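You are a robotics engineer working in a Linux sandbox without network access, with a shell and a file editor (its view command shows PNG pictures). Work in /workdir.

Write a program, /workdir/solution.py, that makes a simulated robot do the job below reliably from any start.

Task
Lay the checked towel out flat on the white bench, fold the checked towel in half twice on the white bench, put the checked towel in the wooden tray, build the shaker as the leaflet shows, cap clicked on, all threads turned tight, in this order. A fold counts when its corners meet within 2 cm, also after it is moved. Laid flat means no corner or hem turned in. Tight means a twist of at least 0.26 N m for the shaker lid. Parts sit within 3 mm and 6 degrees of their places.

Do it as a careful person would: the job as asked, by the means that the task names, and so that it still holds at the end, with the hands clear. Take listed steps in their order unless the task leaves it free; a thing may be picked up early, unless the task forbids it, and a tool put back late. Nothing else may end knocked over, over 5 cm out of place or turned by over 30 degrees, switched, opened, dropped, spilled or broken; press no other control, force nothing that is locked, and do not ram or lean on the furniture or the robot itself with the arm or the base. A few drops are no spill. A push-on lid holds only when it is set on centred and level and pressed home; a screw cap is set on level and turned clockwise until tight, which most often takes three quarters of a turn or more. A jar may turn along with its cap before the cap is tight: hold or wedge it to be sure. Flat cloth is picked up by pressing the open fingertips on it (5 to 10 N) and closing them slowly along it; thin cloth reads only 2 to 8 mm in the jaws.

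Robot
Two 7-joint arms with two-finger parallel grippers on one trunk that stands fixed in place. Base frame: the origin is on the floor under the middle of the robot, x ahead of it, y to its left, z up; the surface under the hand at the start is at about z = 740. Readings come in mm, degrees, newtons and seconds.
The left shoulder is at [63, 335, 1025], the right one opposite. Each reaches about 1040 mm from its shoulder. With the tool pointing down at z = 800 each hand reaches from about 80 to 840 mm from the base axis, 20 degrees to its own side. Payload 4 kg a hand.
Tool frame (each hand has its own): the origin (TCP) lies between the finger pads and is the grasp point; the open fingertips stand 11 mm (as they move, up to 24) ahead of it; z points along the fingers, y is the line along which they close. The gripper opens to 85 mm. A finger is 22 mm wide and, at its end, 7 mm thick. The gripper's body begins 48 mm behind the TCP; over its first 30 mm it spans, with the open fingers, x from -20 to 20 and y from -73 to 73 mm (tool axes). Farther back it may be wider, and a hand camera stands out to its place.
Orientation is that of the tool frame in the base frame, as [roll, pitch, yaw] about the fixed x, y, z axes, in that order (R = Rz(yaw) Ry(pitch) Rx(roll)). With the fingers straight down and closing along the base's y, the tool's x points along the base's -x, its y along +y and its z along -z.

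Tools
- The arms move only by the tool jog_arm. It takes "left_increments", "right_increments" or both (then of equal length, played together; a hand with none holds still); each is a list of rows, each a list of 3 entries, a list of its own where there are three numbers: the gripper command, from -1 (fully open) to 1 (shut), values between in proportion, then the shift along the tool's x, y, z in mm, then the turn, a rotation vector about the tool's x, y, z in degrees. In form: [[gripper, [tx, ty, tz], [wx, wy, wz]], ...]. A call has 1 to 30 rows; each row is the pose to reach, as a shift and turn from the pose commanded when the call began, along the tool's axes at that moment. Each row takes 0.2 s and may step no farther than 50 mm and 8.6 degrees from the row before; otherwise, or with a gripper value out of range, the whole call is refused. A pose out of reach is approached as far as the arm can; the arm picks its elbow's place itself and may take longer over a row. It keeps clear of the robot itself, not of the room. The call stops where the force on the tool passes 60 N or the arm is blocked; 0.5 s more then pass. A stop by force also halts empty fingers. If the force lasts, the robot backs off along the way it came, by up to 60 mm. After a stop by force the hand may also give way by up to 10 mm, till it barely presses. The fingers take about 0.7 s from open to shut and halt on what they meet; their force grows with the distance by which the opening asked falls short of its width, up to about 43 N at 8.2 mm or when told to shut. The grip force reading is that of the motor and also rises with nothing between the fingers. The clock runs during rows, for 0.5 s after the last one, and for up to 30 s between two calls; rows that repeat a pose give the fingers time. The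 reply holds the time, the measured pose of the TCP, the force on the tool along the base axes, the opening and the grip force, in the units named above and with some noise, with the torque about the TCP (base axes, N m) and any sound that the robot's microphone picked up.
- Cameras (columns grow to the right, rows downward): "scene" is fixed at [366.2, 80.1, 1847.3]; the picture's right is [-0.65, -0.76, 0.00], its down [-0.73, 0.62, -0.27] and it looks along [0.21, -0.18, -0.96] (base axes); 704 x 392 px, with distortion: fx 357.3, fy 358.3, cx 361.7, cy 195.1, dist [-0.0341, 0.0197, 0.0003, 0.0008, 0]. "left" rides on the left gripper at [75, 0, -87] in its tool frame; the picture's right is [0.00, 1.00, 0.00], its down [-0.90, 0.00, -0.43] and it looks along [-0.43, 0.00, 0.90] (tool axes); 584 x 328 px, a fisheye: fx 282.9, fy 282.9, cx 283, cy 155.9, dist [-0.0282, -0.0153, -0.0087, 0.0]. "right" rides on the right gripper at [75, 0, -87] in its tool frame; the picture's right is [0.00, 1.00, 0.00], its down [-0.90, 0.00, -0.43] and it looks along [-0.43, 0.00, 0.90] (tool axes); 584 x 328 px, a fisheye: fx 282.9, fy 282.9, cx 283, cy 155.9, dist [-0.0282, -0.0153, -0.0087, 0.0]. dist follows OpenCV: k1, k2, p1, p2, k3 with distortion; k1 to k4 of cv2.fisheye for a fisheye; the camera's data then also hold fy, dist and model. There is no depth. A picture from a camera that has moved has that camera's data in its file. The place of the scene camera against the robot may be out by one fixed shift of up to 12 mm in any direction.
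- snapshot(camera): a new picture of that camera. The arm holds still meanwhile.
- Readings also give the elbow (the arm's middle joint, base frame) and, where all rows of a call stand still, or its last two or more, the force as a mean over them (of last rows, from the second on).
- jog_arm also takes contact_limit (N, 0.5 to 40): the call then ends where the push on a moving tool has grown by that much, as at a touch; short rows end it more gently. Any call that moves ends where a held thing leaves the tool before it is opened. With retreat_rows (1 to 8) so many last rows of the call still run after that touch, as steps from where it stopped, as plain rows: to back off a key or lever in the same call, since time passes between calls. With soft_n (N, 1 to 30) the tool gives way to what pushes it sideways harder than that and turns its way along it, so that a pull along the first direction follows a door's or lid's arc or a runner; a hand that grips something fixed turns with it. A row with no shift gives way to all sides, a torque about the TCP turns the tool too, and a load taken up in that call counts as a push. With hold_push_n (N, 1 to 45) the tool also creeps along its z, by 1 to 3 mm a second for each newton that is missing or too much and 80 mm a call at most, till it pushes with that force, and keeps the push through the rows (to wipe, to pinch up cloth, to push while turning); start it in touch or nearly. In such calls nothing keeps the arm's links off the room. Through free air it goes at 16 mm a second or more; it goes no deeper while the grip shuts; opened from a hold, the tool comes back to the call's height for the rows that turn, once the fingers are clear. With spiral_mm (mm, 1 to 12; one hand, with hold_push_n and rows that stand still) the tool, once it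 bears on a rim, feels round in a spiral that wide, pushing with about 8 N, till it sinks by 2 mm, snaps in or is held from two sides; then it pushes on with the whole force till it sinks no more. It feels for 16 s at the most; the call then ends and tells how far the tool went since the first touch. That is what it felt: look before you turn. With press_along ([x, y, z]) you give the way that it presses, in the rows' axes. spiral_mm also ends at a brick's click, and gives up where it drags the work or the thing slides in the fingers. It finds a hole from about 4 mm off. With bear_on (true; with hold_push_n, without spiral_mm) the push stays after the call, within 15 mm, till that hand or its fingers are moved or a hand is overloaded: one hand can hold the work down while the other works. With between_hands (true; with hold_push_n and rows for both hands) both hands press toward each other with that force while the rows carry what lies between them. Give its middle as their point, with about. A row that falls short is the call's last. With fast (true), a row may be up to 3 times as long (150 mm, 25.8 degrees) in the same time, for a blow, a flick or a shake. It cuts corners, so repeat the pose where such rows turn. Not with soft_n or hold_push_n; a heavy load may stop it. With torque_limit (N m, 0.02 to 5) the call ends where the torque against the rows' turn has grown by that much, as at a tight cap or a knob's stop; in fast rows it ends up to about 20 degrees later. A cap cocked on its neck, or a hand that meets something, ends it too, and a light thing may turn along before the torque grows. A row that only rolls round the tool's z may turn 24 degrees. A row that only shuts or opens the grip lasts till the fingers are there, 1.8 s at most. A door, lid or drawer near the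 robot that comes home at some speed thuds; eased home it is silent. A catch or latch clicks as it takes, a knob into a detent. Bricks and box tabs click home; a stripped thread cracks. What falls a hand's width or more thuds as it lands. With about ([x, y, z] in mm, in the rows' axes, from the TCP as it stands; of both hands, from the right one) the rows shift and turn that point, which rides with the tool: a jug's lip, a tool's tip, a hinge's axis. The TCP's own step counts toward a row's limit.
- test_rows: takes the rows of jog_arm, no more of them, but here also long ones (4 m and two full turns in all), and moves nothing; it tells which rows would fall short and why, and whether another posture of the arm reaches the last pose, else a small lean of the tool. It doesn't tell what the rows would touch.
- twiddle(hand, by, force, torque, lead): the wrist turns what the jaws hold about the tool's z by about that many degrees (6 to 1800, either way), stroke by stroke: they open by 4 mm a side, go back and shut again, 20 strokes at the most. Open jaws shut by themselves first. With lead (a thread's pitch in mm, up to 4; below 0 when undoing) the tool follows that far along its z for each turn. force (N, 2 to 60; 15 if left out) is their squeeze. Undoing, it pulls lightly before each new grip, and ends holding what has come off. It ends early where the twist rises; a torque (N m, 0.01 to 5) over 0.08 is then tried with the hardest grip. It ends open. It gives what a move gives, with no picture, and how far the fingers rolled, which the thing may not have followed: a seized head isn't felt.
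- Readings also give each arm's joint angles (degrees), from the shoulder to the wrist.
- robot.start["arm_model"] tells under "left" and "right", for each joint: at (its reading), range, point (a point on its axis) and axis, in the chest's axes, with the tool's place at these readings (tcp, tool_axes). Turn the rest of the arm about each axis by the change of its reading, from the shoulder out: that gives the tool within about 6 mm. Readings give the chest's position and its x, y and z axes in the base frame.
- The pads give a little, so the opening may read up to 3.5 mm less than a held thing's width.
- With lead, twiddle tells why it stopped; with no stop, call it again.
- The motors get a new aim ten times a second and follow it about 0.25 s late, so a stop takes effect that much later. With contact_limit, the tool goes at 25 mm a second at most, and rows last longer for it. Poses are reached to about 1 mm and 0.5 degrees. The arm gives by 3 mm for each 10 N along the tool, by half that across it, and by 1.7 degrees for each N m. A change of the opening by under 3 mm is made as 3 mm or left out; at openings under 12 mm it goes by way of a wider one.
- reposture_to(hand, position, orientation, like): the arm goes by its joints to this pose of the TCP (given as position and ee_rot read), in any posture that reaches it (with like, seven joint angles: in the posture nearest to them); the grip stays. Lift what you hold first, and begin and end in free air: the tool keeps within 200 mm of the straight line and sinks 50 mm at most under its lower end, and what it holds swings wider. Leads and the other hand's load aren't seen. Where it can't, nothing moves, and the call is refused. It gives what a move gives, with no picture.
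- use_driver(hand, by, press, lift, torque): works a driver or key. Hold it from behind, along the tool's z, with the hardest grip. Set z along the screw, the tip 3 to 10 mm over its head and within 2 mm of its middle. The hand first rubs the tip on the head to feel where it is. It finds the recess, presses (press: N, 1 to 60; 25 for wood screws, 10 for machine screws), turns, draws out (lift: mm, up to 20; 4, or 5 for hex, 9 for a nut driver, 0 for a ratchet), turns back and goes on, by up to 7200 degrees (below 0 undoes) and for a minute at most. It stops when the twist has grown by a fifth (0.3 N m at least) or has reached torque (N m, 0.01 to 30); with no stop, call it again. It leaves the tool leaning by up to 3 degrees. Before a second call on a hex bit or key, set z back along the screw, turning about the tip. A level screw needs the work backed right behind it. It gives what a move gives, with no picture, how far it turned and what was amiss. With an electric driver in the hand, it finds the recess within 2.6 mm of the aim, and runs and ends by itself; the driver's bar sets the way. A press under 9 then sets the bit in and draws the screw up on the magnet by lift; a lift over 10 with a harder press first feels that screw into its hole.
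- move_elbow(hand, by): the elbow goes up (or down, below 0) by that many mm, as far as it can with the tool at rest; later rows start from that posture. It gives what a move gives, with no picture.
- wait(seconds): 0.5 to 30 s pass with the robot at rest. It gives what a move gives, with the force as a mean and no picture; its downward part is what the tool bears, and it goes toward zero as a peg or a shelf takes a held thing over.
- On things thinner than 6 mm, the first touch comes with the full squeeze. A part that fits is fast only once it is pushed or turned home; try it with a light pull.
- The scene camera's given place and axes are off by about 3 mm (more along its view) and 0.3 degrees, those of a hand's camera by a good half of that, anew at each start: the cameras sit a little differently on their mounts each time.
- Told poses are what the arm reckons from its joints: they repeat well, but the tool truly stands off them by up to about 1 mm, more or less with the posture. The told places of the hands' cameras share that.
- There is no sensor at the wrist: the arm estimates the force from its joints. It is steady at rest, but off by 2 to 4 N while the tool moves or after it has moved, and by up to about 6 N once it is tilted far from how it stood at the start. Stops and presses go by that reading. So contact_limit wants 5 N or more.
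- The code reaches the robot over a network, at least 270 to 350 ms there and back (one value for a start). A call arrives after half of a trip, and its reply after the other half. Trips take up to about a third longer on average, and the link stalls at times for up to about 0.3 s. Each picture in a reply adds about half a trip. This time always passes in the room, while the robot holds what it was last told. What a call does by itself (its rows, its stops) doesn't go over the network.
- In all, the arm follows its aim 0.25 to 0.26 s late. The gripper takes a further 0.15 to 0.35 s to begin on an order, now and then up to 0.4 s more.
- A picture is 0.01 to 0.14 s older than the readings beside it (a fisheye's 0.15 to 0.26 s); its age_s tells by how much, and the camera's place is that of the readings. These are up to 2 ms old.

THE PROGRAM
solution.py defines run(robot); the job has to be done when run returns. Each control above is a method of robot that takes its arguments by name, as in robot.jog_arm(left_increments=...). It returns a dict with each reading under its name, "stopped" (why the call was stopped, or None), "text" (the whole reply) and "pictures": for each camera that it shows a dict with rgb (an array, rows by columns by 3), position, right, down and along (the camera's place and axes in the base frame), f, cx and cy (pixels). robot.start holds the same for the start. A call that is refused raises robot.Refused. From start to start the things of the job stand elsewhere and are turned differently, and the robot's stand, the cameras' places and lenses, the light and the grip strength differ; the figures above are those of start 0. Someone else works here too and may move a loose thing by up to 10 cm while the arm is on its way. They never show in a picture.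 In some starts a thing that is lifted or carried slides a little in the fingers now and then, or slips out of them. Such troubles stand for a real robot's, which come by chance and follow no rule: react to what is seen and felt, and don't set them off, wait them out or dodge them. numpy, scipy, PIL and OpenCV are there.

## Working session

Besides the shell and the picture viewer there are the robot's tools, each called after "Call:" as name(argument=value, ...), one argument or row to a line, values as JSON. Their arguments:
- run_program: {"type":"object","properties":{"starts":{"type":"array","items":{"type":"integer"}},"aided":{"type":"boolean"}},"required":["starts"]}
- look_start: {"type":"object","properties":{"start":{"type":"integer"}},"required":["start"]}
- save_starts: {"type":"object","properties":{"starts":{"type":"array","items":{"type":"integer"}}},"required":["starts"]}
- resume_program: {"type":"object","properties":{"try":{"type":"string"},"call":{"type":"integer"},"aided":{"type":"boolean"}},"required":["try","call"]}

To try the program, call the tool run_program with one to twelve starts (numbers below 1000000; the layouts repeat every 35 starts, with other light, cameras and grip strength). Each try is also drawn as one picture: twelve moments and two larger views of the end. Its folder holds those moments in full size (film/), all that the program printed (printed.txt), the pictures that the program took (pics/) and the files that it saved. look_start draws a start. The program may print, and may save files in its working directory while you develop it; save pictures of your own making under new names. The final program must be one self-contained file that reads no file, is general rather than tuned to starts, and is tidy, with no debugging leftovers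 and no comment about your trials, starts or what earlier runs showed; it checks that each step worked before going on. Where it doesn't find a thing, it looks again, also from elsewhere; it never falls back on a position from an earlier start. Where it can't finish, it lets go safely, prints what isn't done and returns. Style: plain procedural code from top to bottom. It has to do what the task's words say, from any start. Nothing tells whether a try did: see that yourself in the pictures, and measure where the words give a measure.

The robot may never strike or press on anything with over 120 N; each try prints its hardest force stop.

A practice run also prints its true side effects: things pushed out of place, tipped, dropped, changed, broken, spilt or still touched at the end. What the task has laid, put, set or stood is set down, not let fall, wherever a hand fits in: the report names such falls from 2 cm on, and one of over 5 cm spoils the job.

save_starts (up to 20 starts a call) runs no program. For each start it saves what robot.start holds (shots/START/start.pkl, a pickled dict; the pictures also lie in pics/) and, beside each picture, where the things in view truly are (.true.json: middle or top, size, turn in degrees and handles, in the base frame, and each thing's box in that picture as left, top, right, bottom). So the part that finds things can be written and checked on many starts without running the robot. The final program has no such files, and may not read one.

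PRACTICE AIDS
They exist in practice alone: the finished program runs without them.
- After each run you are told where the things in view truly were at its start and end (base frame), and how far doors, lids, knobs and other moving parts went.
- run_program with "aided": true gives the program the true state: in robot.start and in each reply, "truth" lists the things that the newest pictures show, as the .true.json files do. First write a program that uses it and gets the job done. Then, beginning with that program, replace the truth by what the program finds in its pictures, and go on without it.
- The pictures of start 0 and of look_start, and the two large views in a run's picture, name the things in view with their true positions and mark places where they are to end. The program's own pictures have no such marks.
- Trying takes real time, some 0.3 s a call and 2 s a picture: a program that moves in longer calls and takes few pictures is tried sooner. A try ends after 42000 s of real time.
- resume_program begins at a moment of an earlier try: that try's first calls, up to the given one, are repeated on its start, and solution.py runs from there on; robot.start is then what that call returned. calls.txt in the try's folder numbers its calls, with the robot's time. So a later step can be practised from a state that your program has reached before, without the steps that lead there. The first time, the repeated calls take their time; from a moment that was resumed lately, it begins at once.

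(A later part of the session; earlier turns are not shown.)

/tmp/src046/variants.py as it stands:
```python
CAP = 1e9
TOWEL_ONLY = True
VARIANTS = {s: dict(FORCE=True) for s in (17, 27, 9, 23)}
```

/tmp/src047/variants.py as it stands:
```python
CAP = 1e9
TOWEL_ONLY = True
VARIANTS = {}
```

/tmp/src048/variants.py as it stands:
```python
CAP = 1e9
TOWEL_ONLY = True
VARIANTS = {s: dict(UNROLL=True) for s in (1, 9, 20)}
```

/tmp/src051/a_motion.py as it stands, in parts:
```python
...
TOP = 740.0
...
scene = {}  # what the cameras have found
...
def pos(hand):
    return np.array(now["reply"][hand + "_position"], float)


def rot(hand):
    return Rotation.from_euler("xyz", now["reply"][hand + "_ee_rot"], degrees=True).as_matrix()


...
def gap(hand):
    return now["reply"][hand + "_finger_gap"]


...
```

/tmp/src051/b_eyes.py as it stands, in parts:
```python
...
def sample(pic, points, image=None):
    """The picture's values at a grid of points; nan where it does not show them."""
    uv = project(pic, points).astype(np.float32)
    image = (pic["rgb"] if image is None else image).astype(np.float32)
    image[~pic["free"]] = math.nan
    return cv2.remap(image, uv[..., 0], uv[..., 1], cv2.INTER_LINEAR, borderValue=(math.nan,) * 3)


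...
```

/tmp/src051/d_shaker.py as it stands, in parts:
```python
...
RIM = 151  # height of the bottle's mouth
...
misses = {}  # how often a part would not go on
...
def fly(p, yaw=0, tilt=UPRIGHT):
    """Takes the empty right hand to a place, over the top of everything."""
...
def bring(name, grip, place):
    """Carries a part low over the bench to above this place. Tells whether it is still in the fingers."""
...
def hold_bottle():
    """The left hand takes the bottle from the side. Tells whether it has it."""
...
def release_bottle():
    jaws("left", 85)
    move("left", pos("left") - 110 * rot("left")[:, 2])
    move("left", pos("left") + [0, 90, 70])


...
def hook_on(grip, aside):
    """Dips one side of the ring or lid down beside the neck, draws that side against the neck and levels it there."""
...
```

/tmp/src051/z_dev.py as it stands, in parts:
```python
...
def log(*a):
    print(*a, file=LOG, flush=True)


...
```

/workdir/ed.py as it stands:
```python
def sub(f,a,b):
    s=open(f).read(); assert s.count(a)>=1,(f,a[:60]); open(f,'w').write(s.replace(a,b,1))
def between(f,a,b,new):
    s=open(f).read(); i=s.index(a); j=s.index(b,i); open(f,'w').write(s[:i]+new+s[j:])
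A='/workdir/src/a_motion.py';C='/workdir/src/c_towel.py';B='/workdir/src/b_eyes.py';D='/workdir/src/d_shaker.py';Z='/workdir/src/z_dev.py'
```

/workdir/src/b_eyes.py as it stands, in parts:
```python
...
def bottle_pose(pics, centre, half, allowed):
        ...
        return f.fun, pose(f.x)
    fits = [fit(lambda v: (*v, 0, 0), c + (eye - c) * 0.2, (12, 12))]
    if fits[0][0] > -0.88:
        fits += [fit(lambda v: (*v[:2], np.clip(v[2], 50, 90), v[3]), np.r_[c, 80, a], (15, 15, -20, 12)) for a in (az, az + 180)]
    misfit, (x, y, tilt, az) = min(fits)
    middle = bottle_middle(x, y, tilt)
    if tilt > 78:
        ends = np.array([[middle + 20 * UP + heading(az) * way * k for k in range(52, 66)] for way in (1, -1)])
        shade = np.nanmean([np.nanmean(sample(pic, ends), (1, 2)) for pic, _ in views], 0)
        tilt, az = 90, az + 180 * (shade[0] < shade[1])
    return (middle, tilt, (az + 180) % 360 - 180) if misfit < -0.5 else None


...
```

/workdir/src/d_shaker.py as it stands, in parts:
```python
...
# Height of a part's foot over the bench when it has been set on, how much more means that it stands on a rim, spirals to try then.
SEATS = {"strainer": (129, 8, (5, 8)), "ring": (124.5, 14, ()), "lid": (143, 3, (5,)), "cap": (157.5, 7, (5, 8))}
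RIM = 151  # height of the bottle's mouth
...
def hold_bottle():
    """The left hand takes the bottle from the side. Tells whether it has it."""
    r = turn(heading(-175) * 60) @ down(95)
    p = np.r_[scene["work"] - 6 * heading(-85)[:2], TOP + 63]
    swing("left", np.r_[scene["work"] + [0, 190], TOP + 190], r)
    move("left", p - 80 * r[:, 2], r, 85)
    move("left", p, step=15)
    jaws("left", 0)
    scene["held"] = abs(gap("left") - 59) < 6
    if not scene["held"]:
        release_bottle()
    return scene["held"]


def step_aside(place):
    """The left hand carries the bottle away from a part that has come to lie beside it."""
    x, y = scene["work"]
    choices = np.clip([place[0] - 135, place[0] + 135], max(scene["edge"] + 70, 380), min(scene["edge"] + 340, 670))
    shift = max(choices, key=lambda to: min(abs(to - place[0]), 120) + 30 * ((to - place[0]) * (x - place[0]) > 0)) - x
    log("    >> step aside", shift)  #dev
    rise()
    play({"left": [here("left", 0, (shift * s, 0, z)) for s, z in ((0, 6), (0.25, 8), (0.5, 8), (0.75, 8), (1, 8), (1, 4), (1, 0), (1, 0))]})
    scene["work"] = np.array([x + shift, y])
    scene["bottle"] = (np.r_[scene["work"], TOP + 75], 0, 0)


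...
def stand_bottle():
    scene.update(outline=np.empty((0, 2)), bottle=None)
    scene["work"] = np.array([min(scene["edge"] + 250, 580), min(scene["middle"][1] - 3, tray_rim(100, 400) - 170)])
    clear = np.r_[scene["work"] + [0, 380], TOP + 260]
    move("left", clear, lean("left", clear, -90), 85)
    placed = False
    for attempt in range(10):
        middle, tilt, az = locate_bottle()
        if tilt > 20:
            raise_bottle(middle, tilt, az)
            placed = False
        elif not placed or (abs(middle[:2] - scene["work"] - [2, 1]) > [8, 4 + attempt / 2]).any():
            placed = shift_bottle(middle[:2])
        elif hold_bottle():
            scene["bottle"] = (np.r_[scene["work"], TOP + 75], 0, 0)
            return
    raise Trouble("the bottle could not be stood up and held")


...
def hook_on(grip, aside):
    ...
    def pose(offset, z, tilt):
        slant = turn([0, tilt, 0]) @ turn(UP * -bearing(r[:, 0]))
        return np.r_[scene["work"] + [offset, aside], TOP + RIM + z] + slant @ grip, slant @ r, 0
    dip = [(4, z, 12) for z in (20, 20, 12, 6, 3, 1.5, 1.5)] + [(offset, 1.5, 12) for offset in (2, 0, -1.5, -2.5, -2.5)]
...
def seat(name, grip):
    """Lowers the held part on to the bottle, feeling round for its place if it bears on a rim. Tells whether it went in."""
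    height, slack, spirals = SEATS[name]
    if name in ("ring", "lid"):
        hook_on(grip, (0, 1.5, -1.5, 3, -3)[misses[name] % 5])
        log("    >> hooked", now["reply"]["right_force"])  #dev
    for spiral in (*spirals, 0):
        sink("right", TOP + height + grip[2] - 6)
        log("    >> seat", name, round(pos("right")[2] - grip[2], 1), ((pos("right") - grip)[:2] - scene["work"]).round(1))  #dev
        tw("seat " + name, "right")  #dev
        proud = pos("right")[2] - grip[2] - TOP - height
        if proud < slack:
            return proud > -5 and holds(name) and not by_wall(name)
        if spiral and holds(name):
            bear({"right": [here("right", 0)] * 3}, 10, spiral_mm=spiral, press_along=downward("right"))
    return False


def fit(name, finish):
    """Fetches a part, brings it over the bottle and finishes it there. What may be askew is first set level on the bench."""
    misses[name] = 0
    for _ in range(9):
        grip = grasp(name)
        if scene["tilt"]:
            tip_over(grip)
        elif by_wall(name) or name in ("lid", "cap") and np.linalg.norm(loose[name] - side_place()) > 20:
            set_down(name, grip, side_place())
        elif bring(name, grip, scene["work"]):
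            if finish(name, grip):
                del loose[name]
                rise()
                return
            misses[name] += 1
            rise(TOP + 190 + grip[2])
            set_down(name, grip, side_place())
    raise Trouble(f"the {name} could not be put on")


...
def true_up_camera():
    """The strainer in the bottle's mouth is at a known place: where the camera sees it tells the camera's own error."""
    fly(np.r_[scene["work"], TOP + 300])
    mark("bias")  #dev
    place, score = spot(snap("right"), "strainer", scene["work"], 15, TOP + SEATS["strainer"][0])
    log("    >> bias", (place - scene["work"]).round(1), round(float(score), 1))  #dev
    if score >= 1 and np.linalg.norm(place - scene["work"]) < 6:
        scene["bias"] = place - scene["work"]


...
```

```bash
cd /workdir; python3 - <<'E'
import sys;sys.path.insert(0,'/workdir')
from ed import *
sub(D,'"strainer": (129, 8, (5, 8))','"strainer": (129, 14, (5, 8))')
sub(D,'''    scene["held"] = abs(gap("left") - 59) < 6
    if not scene["held"]:
        release_bottle()
    return scene["held"]
''','''    scene["held"] = abs(gap("left") - 59) < 6
    scene["mouth"] = rot("left").T @ (np.r_[scene["work"], TOP + RIM] - pos("left"))
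    if not scene["held"]:
        release_bottle()
    return scene["held"]


def follow_bottle():
    """The left arm gives way when the bottle is pushed, so the place of the bottle's mouth is reckoned from that hand."""
    scene["work"] = (pos("left") + rot("left") @ scene["mouth"])[:2]
    scene["bottle"] = (np.r_[scene["work"], TOP + 75], 0, 0)
    log("    >> work", scene["work"].round(1))  #dev
    return scene["work"]
''')
sub(D,'''    x, y = scene["work"]
    choices''','''    x = scene["work"][0]
    choices''')
sub(D,'''    scene["work"] = np.array([x + shift, y])
    scene["bottle"] = (np.r_[scene["work"], TOP + 75], 0, 0)
''','''    follow_bottle()
''')
sub(D,'''        elif hold_bottle():
            scene["bottle"] = (np.r_[scene["work"], TOP + 75], 0, 0)
''','''        elif hold_bottle():
            follow_bottle()
''')
sub(D,'elif bring(name, grip, scene["work"]):\n            if finish','elif bring(name, grip, follow_bottle()):\n            if finish')
sub(D,'fly(np.r_[scene["work"], TOP + 300])','fly(np.r_[follow_bottle(), TOP + 300])')
sub(D,'np.r_[scene["work"] + [offset, aside], TOP + RIM + z]','np.r_[scene["work"] + aside + [offset, 0], TOP + RIM + z]')
sub(D,'hook_on(grip, (0, 1.5, -1.5, 3, -3)[misses[name] % 5])','hook_on(grip, ((0, 0), (1, 1.5), (1, -1.5), (-2, 0), (3, 0), (0, 3), (0, -3))[misses[name] % 7])')
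sub(B,'''        shade = np.nanmean([np.nanmean(sample(pic, ends), (1, 2)) for pic, _ in views], 0)
''','''        shade = np.ma.masked_invalid([sample(pic, ends) for pic, _ in views]).mean((0, 2, 3)).filled(0)
''')
E
for s in 1123 1120 1126; do echo == $s; awk '/STEP the second/{f=1} /STEP putting/{f=0} f' runs/051_start$s/log.txt | grep -v "AT \|LF \|TR " | sed 's/ q \[.*el \[[^]]*\]//' | grep ">>\|TW f2\|TW c \|TW under\|flap/carry" | grep -v " r \[" | uniq | cut -c1-150 ; done
```

```text
== 1123
    >> STEP the second fold 180.3
    >> left side 2
   TW under 81 [[380, 44, 782], [370, -248, 741], [371, -256, 742], [379, 41, 781]] 0.52 782.0
    >> overhang 2.4
   TW c shut 84 [[388, 49, 772], [369, -246, 741], [367, -250, 742], [382, 43, 782]] 0.52 782.0
    >> rod end moved [2. 3.]
    >> scoop 3.2
98 t 233.1 l [392.5, 34.9, 818.7] [165, 0, 0] F [-1.4, -2.1, 2.0] gap 2.4 33.5 flap/carry 
99 t 235.5 l [393.4, 113.2, 837.4] [170, 0, 0] F [1.1, -0.5, 3.1] gap 2.4 33.8 flap/carry 
100 t 237.7 l [395.0, 38.8, 894.0] [180, 0, 0] F [1.2, 0.5, 1.3] gap 2.4 34.1 flap/carry 
   TW f2 top 101 [[412, 51, 905], [391, -121, 741], [389, -125, 742], [412, 40, 907]] 0.33 907.0
   TW f2 top 102 [[412, 51, 905], [391, -121, 741], [389, -125, 742], [412, 40, 907]] 0.33 907.0
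    >> base [415.06090747 -94.54906449] [ 610.73776773 -108.10256268]
    >> corners [ 388. -125.] [ 612. -140.]
103 t 239.8 l [396.3, 41.2, 890.7] [-180, 0, 0] F [-0.9, -1.8, 1.9] gap 2.4 33.5 flap/carry 
    >> corners [ 388. -125.] [ 612. -140.]
104 t 241.4 l [396.7, 1.3, 863.6] [-167, 0, 0] F [0.6, -0.3, 3.5] gap 2.4 33.4 flap/carry 
    >> corners [ 388. -125.] [ 612. -140.]
105 t 243.2 l [397.3, -44.6, 824.3] [-154, 0, 0] F [0.8, -0.9, 2.3] gap 2.4 33.8 flap/carry 
   TW f2 pull 106 [[416, -39, 838], [391, -119, 741], [389, -124, 742], [412, -50, 835]] 0.26 861.0
   TW f2 pull 107 [[416, -39, 838], [391, -119, 741], [389, -124, 742], [412, -49, 835]] 0.26 861.0
    >> outer [[45.0, 1.0], [202.0, -2.0]]
    >> corners [ 388. -123.] [ 612. -143.]
108 t 245.8 l [397.0, -74.9, 796.0] [-149, 0, 0] F [1.0, -1.9, 1.2] gap 2.4 33.9 flap/carry 
   TW f2 pull 109 [[415, -71, 811], [391, -119, 741], [389, -124, 742], [412, -81, 807]] 0.26 829.0
   TW f2 pull 110 [[415, -71, 811], [391, -119, 741], [389, -124, 742], [412, -81, 807]] 0.26 829.0
    >> outer [[44.0, -0.0], [202.0, -0.0]]
    >> corners [ 388. -123.] [ 612. -143.]
111 t 248.1 l [396.8, -90.1, 780.3] [-146, 0, 0] F [2.5, -0.7, 1.6] gap 2.4 33.7 flap/carry 
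   TW f2 low 112 [[415, -88, 796], [391, -119, 741], [389, -124, 742], [411, -97, 791]] 0.26 800.0
    >> corners [ 388. -123.] [ 612. -143.]
113 t 250.0 l [396.8, -97.6, 774.4] [-145, 0, 0] F [0.7, -2.0, 2.2] gap 2.4 34.0 flap/carry 
   TW f2 low 114 [[414, -95, 790], [390, -111, 741], [389, -116, 742], [411, -104, 784]] 0.25 790.0
    >> corners [ 388. -113.] [ 612. -143.]
115 t 251.9 l [397.2, -87.4, 772.4] [-145, 0, 0] F [-0.5, -2.3, 2.9] gap 2.4 33.6 flap/carry 
   TW f2 laid 116 [[415, -86, 788], [391, -98, 741], [389, -102, 745], [412, -94, 782]] 0.25 788.0
   TW f2 far off 118 [[415, -87, 787], [391, -98, 741], [389, -102, 744], [412, -94, 782]] 0.25 789.0
   TW f2 open 120 [[392, -110, 743], [389, -98, 741], [387, -102, 742], [400, -116, 744]] 0.26 768.0
    >> packet [4 4 4 4 4 0 0 0]
== 1120
    >> STEP the second fold 128.6
    >> left side 2
   TW under 60 [[327, 49, 784], [319, -243, 741], [320, -250, 742], [326, 45, 780]] 0.53 784.0
    >> overhang 2.4
   TW c shut 63 [[334, 47, 780], [319, -241, 741], [318, -246, 742], [335, 47, 782]] 0.51 782.0
    >> rod end moved [4. 2.]
    >> scoop 4.5
77 t 181.4 l [345.0, 39.8, 817.5] [165, 0, 0] F [1.0, 0.3, 0.9] gap 2.4 31.2 flap/carry 
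78 t 183.9 l [344.5, 114.5, 839.1] [170, 0, 0] F [0.6, -1.7, -0.3] gap 2.4 31.5 flap/carry 
79 t 185.9 l [347.6, 40.6, 893.6] [180, 0, 0] F [-0.2, 0.6, 0.3] gap 2.4 31.8 flap/carry 
   TW f2 top 80 [[358, 41, 909], [349, -125, 741], [347, -128, 742], [360, 40, 909]] 0.31 909.0
   TW f2 top 81 [[358, 41, 909], [349, -125, 741], [347, -128, 742], [360, 40, 909]] 0.31 909.0
    >> base [371.45037244 -99.33038291] [ 569.85842581 -101.89416874]
    >> corners [ 346. -131.] [ 572. -134.]
82 t 188.3 l [355.4, 35.4, 891.2] [180, 0, 0] F [0.5, 1.4, -0.1] gap 2.4 32.0 flap/carry 
    >> corners [ 346. -131.] [ 572. -134.]
83 t 190.0 l [354.2, -5.5, 862.9] [-167, 0, 0] F [-0.5, 0.8, 2.3] gap 2.4 31.9 flap/carry 
    >> corners [ 346. -131.] [ 572. -134.]
84 t 191.8 l [355.7, -50.4, 824.6] [-154, 0, 0] F [-0.4, 0.0, 2.1] gap 2.4 31.7 flap/carry 
   TW f2 pull 85 [[366, -57, 839], [348, -119, 741], [347, -123, 742], [368, -58, 838]] 0.27 861.0
   TW f2 pull 86 [[366, -57, 839], [348, -119, 741], [347, -123, 742], [368, -58, 838]] 0.27 861.0
    >> outer [[45.0, 2.0], [205.0, -6.0]]
    >> corners [ 346. -126.] [ 572. -141.]
87 t 194.5 l [354.8, -77.5, 796.3] [-149, 0, 0] F [-1.6, 0.5, 1.1] gap 2.4 31.8 flap/carry 
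   TW f2 pull 88 [[365, -85, 810], [348, -119, 741], [347, -123, 742], [367, -86, 809]] 0.26 831.0
   TW f2 pull 89 [[365, -86, 810], [348, -119, 741], [347, -123, 742], [367, -86, 809]] 0.26 831.0
    >> outer [[44.0, -0.0], [204.0, -1.0]]
    >> corners [ 346. -126.] [ 572. -143.]
90 t 197.1 l [354.7, -94.0, 781.5] [-146, 0, 0] F [-0.9, 1.7, 1.4] gap 2.4 31.2 flap/carry 
   TW f2 low 91 [[365, -102, 794], [348, -119, 741], [347, -123, 742], [367, -102, 793]] 0.26 802.0
    >> corners [ 346. -124.] [ 572. -143.]
92 t 199.0 l [355.7, -97.2, 773.2] [-146, 0, 0] F [-2.0, 1.1, 1.9] gap 2.4 31.6 flap/carry 
   TW f2 low 93 [[366, -106, 786], [347, -114, 741], [346, -118, 742], [368, -106, 785]] 0.26 788.0
    >> corners [ 346. -118.] [ 572. -143.]
94 t 201.0 l [354.2, -93.4, 771.6] [-145, 0, 0] F [-1.3, 0.3, 1.6] gap 2.4 32.2 flap/carry 
   TW f2 laid 95 [[365, -102, 785], [347, -112, 741], [346, -116, 742], [367, -103, 784]] 0.26 787.0
   TW f2 far off 97 [[365, -102, 785], [347, -112, 741], [346, -116, 742], [367, -102, 784]] 0.27 786.0
   TW f2 open 99 [[352, -116, 746], [347, -112, 741], [346, -116, 743], [357, -122, 746]] 0.27 769.0
    >> packet [4 4 4 4 4 0 0 0]
== 1126
    >> STEP the second fold 187.7
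    >> left side 0
   TW under 76 [[327, 47, 782], [319, -242, 741], [320, -252, 741], [323, 43, 783]] 0.52 783.0
    >> overhang 2.9
   TW c shut 79 [[330, 46, 787], [316, -236, 741], [315, -244, 742], [324, 45, 787]] 0.5 787.0
    >> rod end moved [-2.  7.]
    >> scoop 2.4
93 t 244.1 l [342.8, 43.9, 818.2] [165, 0, 0] F [0.5, 1.6, 1.0] gap 2.4 27.8 flap/carry 
94 t 246.7 l [342.4, 110.2, 837.9] [170, 0, 0] F [0.0, 0.9, 0.4] gap 2.4 27.5 flap/carry 
95 t 248.8 l [345.6, 35.6, 894.2] [180, 0, 0] F [-0.3, 0.9, -0.3] gap 2.4 27.9 flap/carry 
   TW f2 top 96 [[353, 36, 912], [329, -124, 741], [328, -132, 742], [348, 35, 910]] 0.34 912.0
   TW f2 top 97 [[353, 36, 912], [329, -124, 741], [328, -132, 742], [348, 35, 910]] 0.34 912.0
    >> base [ 354.28934947 -103.30138189] [ 552.63186345 -117.73890098]
    >> corners [ 327. -133.] [ 553. -150.]
98 t 251.4 l [335.7, 33.4, 891.3] [180, 0, 0] F [-0.5, 2.1, -0.4] gap 2.4 28.0 flap/carry 
    >> corners [ 327. -133.] [ 553. -150.]
99 t 253.2 l [335.9, -8.6, 862.9] [-167, 0, 0] F [0.2, -0.1, 0.2] gap 2.4 27.7 flap/carry 
    >> corners [ 327. -133.] [ 553. -150.]
100 t 255.1 l [337.0, -52.1, 823.8] [-154, 0, 0] F [-0.1, 1.0, -1.4] gap 2.4 27.2 flap/carry 
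   TW f2 pull 101 [[344, -60, 840], [328, -127, 741], [328, -135, 742], [339, -60, 837]] 0.27 856.0
   TW f2 pull 102 [[344, -60, 841], [328, -127, 741], [328, -135, 742], [339, -59, 837]] 0.27 856.0
    >> outer [[43.0, -3.0], [203.0, 2.0]]
    >> corners [ 327. -137.] [ 553. -147.]
103 t 258.0 l [335.8, -89.2, 797.0] [-149, 0, 0] F [0.5, 0.6, -0.4] gap 2.4 28.1 flap/carry 
   TW f2 pull 104 [[343, -98, 813], [328, -127, 741], [328, -135, 742], [338, -97, 809]] 0.27 826.0
   TW f2 pull 105 [[343, -98, 813], [328, -127, 741], [328, -135, 742], [338, -97, 810]] 0.27 826.0
    >> outer [[44.0, -2.0], [204.0, -0.0]]
    >> corners [ 327. -140.] [ 553. -147.]
106 t 260.7 l [335.9, -106.9, 780.3] [-146, 0, 0] F [0.3, 0.2, -0.6] gap 2.4 27.8 flap/carry 
   TW f2 low 107 [[343, -117, 796], [328, -127, 741], [328, -135, 742], [338, -116, 793]] 0.26 797.0
    >> corners [ 327. -136.] [ 553. -147.]
108 t 262.8 l [335.7, -109.8, 774.9] [-145, 0, 0] F [-0.4, 0.3, 1.3] gap 2.4 28.0 flap/carry 
   TW f2 low 109 [[342, -121, 790], [328, -128, 741], [328, -137, 742], [338, -119, 787]] 0.26 790.0
    >> corners [ 327. -138.] [ 553. -147.]
110 t 265.1 l [335.8, -113.2, 772.0] [-145, 0, 0] F [0.1, 0.6, 3.6] gap 2.9 27.9 flap/carry 
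   TW f2 laid 111 [[342, -124, 787], [328, -128, 741], [328, -137, 742], [338, -122, 784]] 0.26 787.0
   TW f2 far off 113 [[342, -124, 787], [328, -128, 741], [328, -137, 742], [338, -122, 784]] 0.26 787.0
   TW f2 open 115 [[333, -140, 750], [328, -127, 741], [327, -135, 742], [332, -141, 744]] 0.26 770.0
    >> packet [4 4 4 4 4 0 0 0]
```

```bash
cd /workdir && python3 build.py dev; python3 /tmp/names.py | grep -v unused; wc -l src/*.py solution.py; cat src/variants.py
```

```text
UNDEF cap_trial CAPS
1938 lines, longest 5734
   240 src/a_motion.py
   392 src/b_eyes.py
   591 src/c_towel.py
   554 src/d_shaker.py
     3 src/variants.py
   154 src/z_dev.py
  1937 solution.py
  3871 total
CAP = 1e9
TOWEL_ONLY = False
VARIANTS = {}
```

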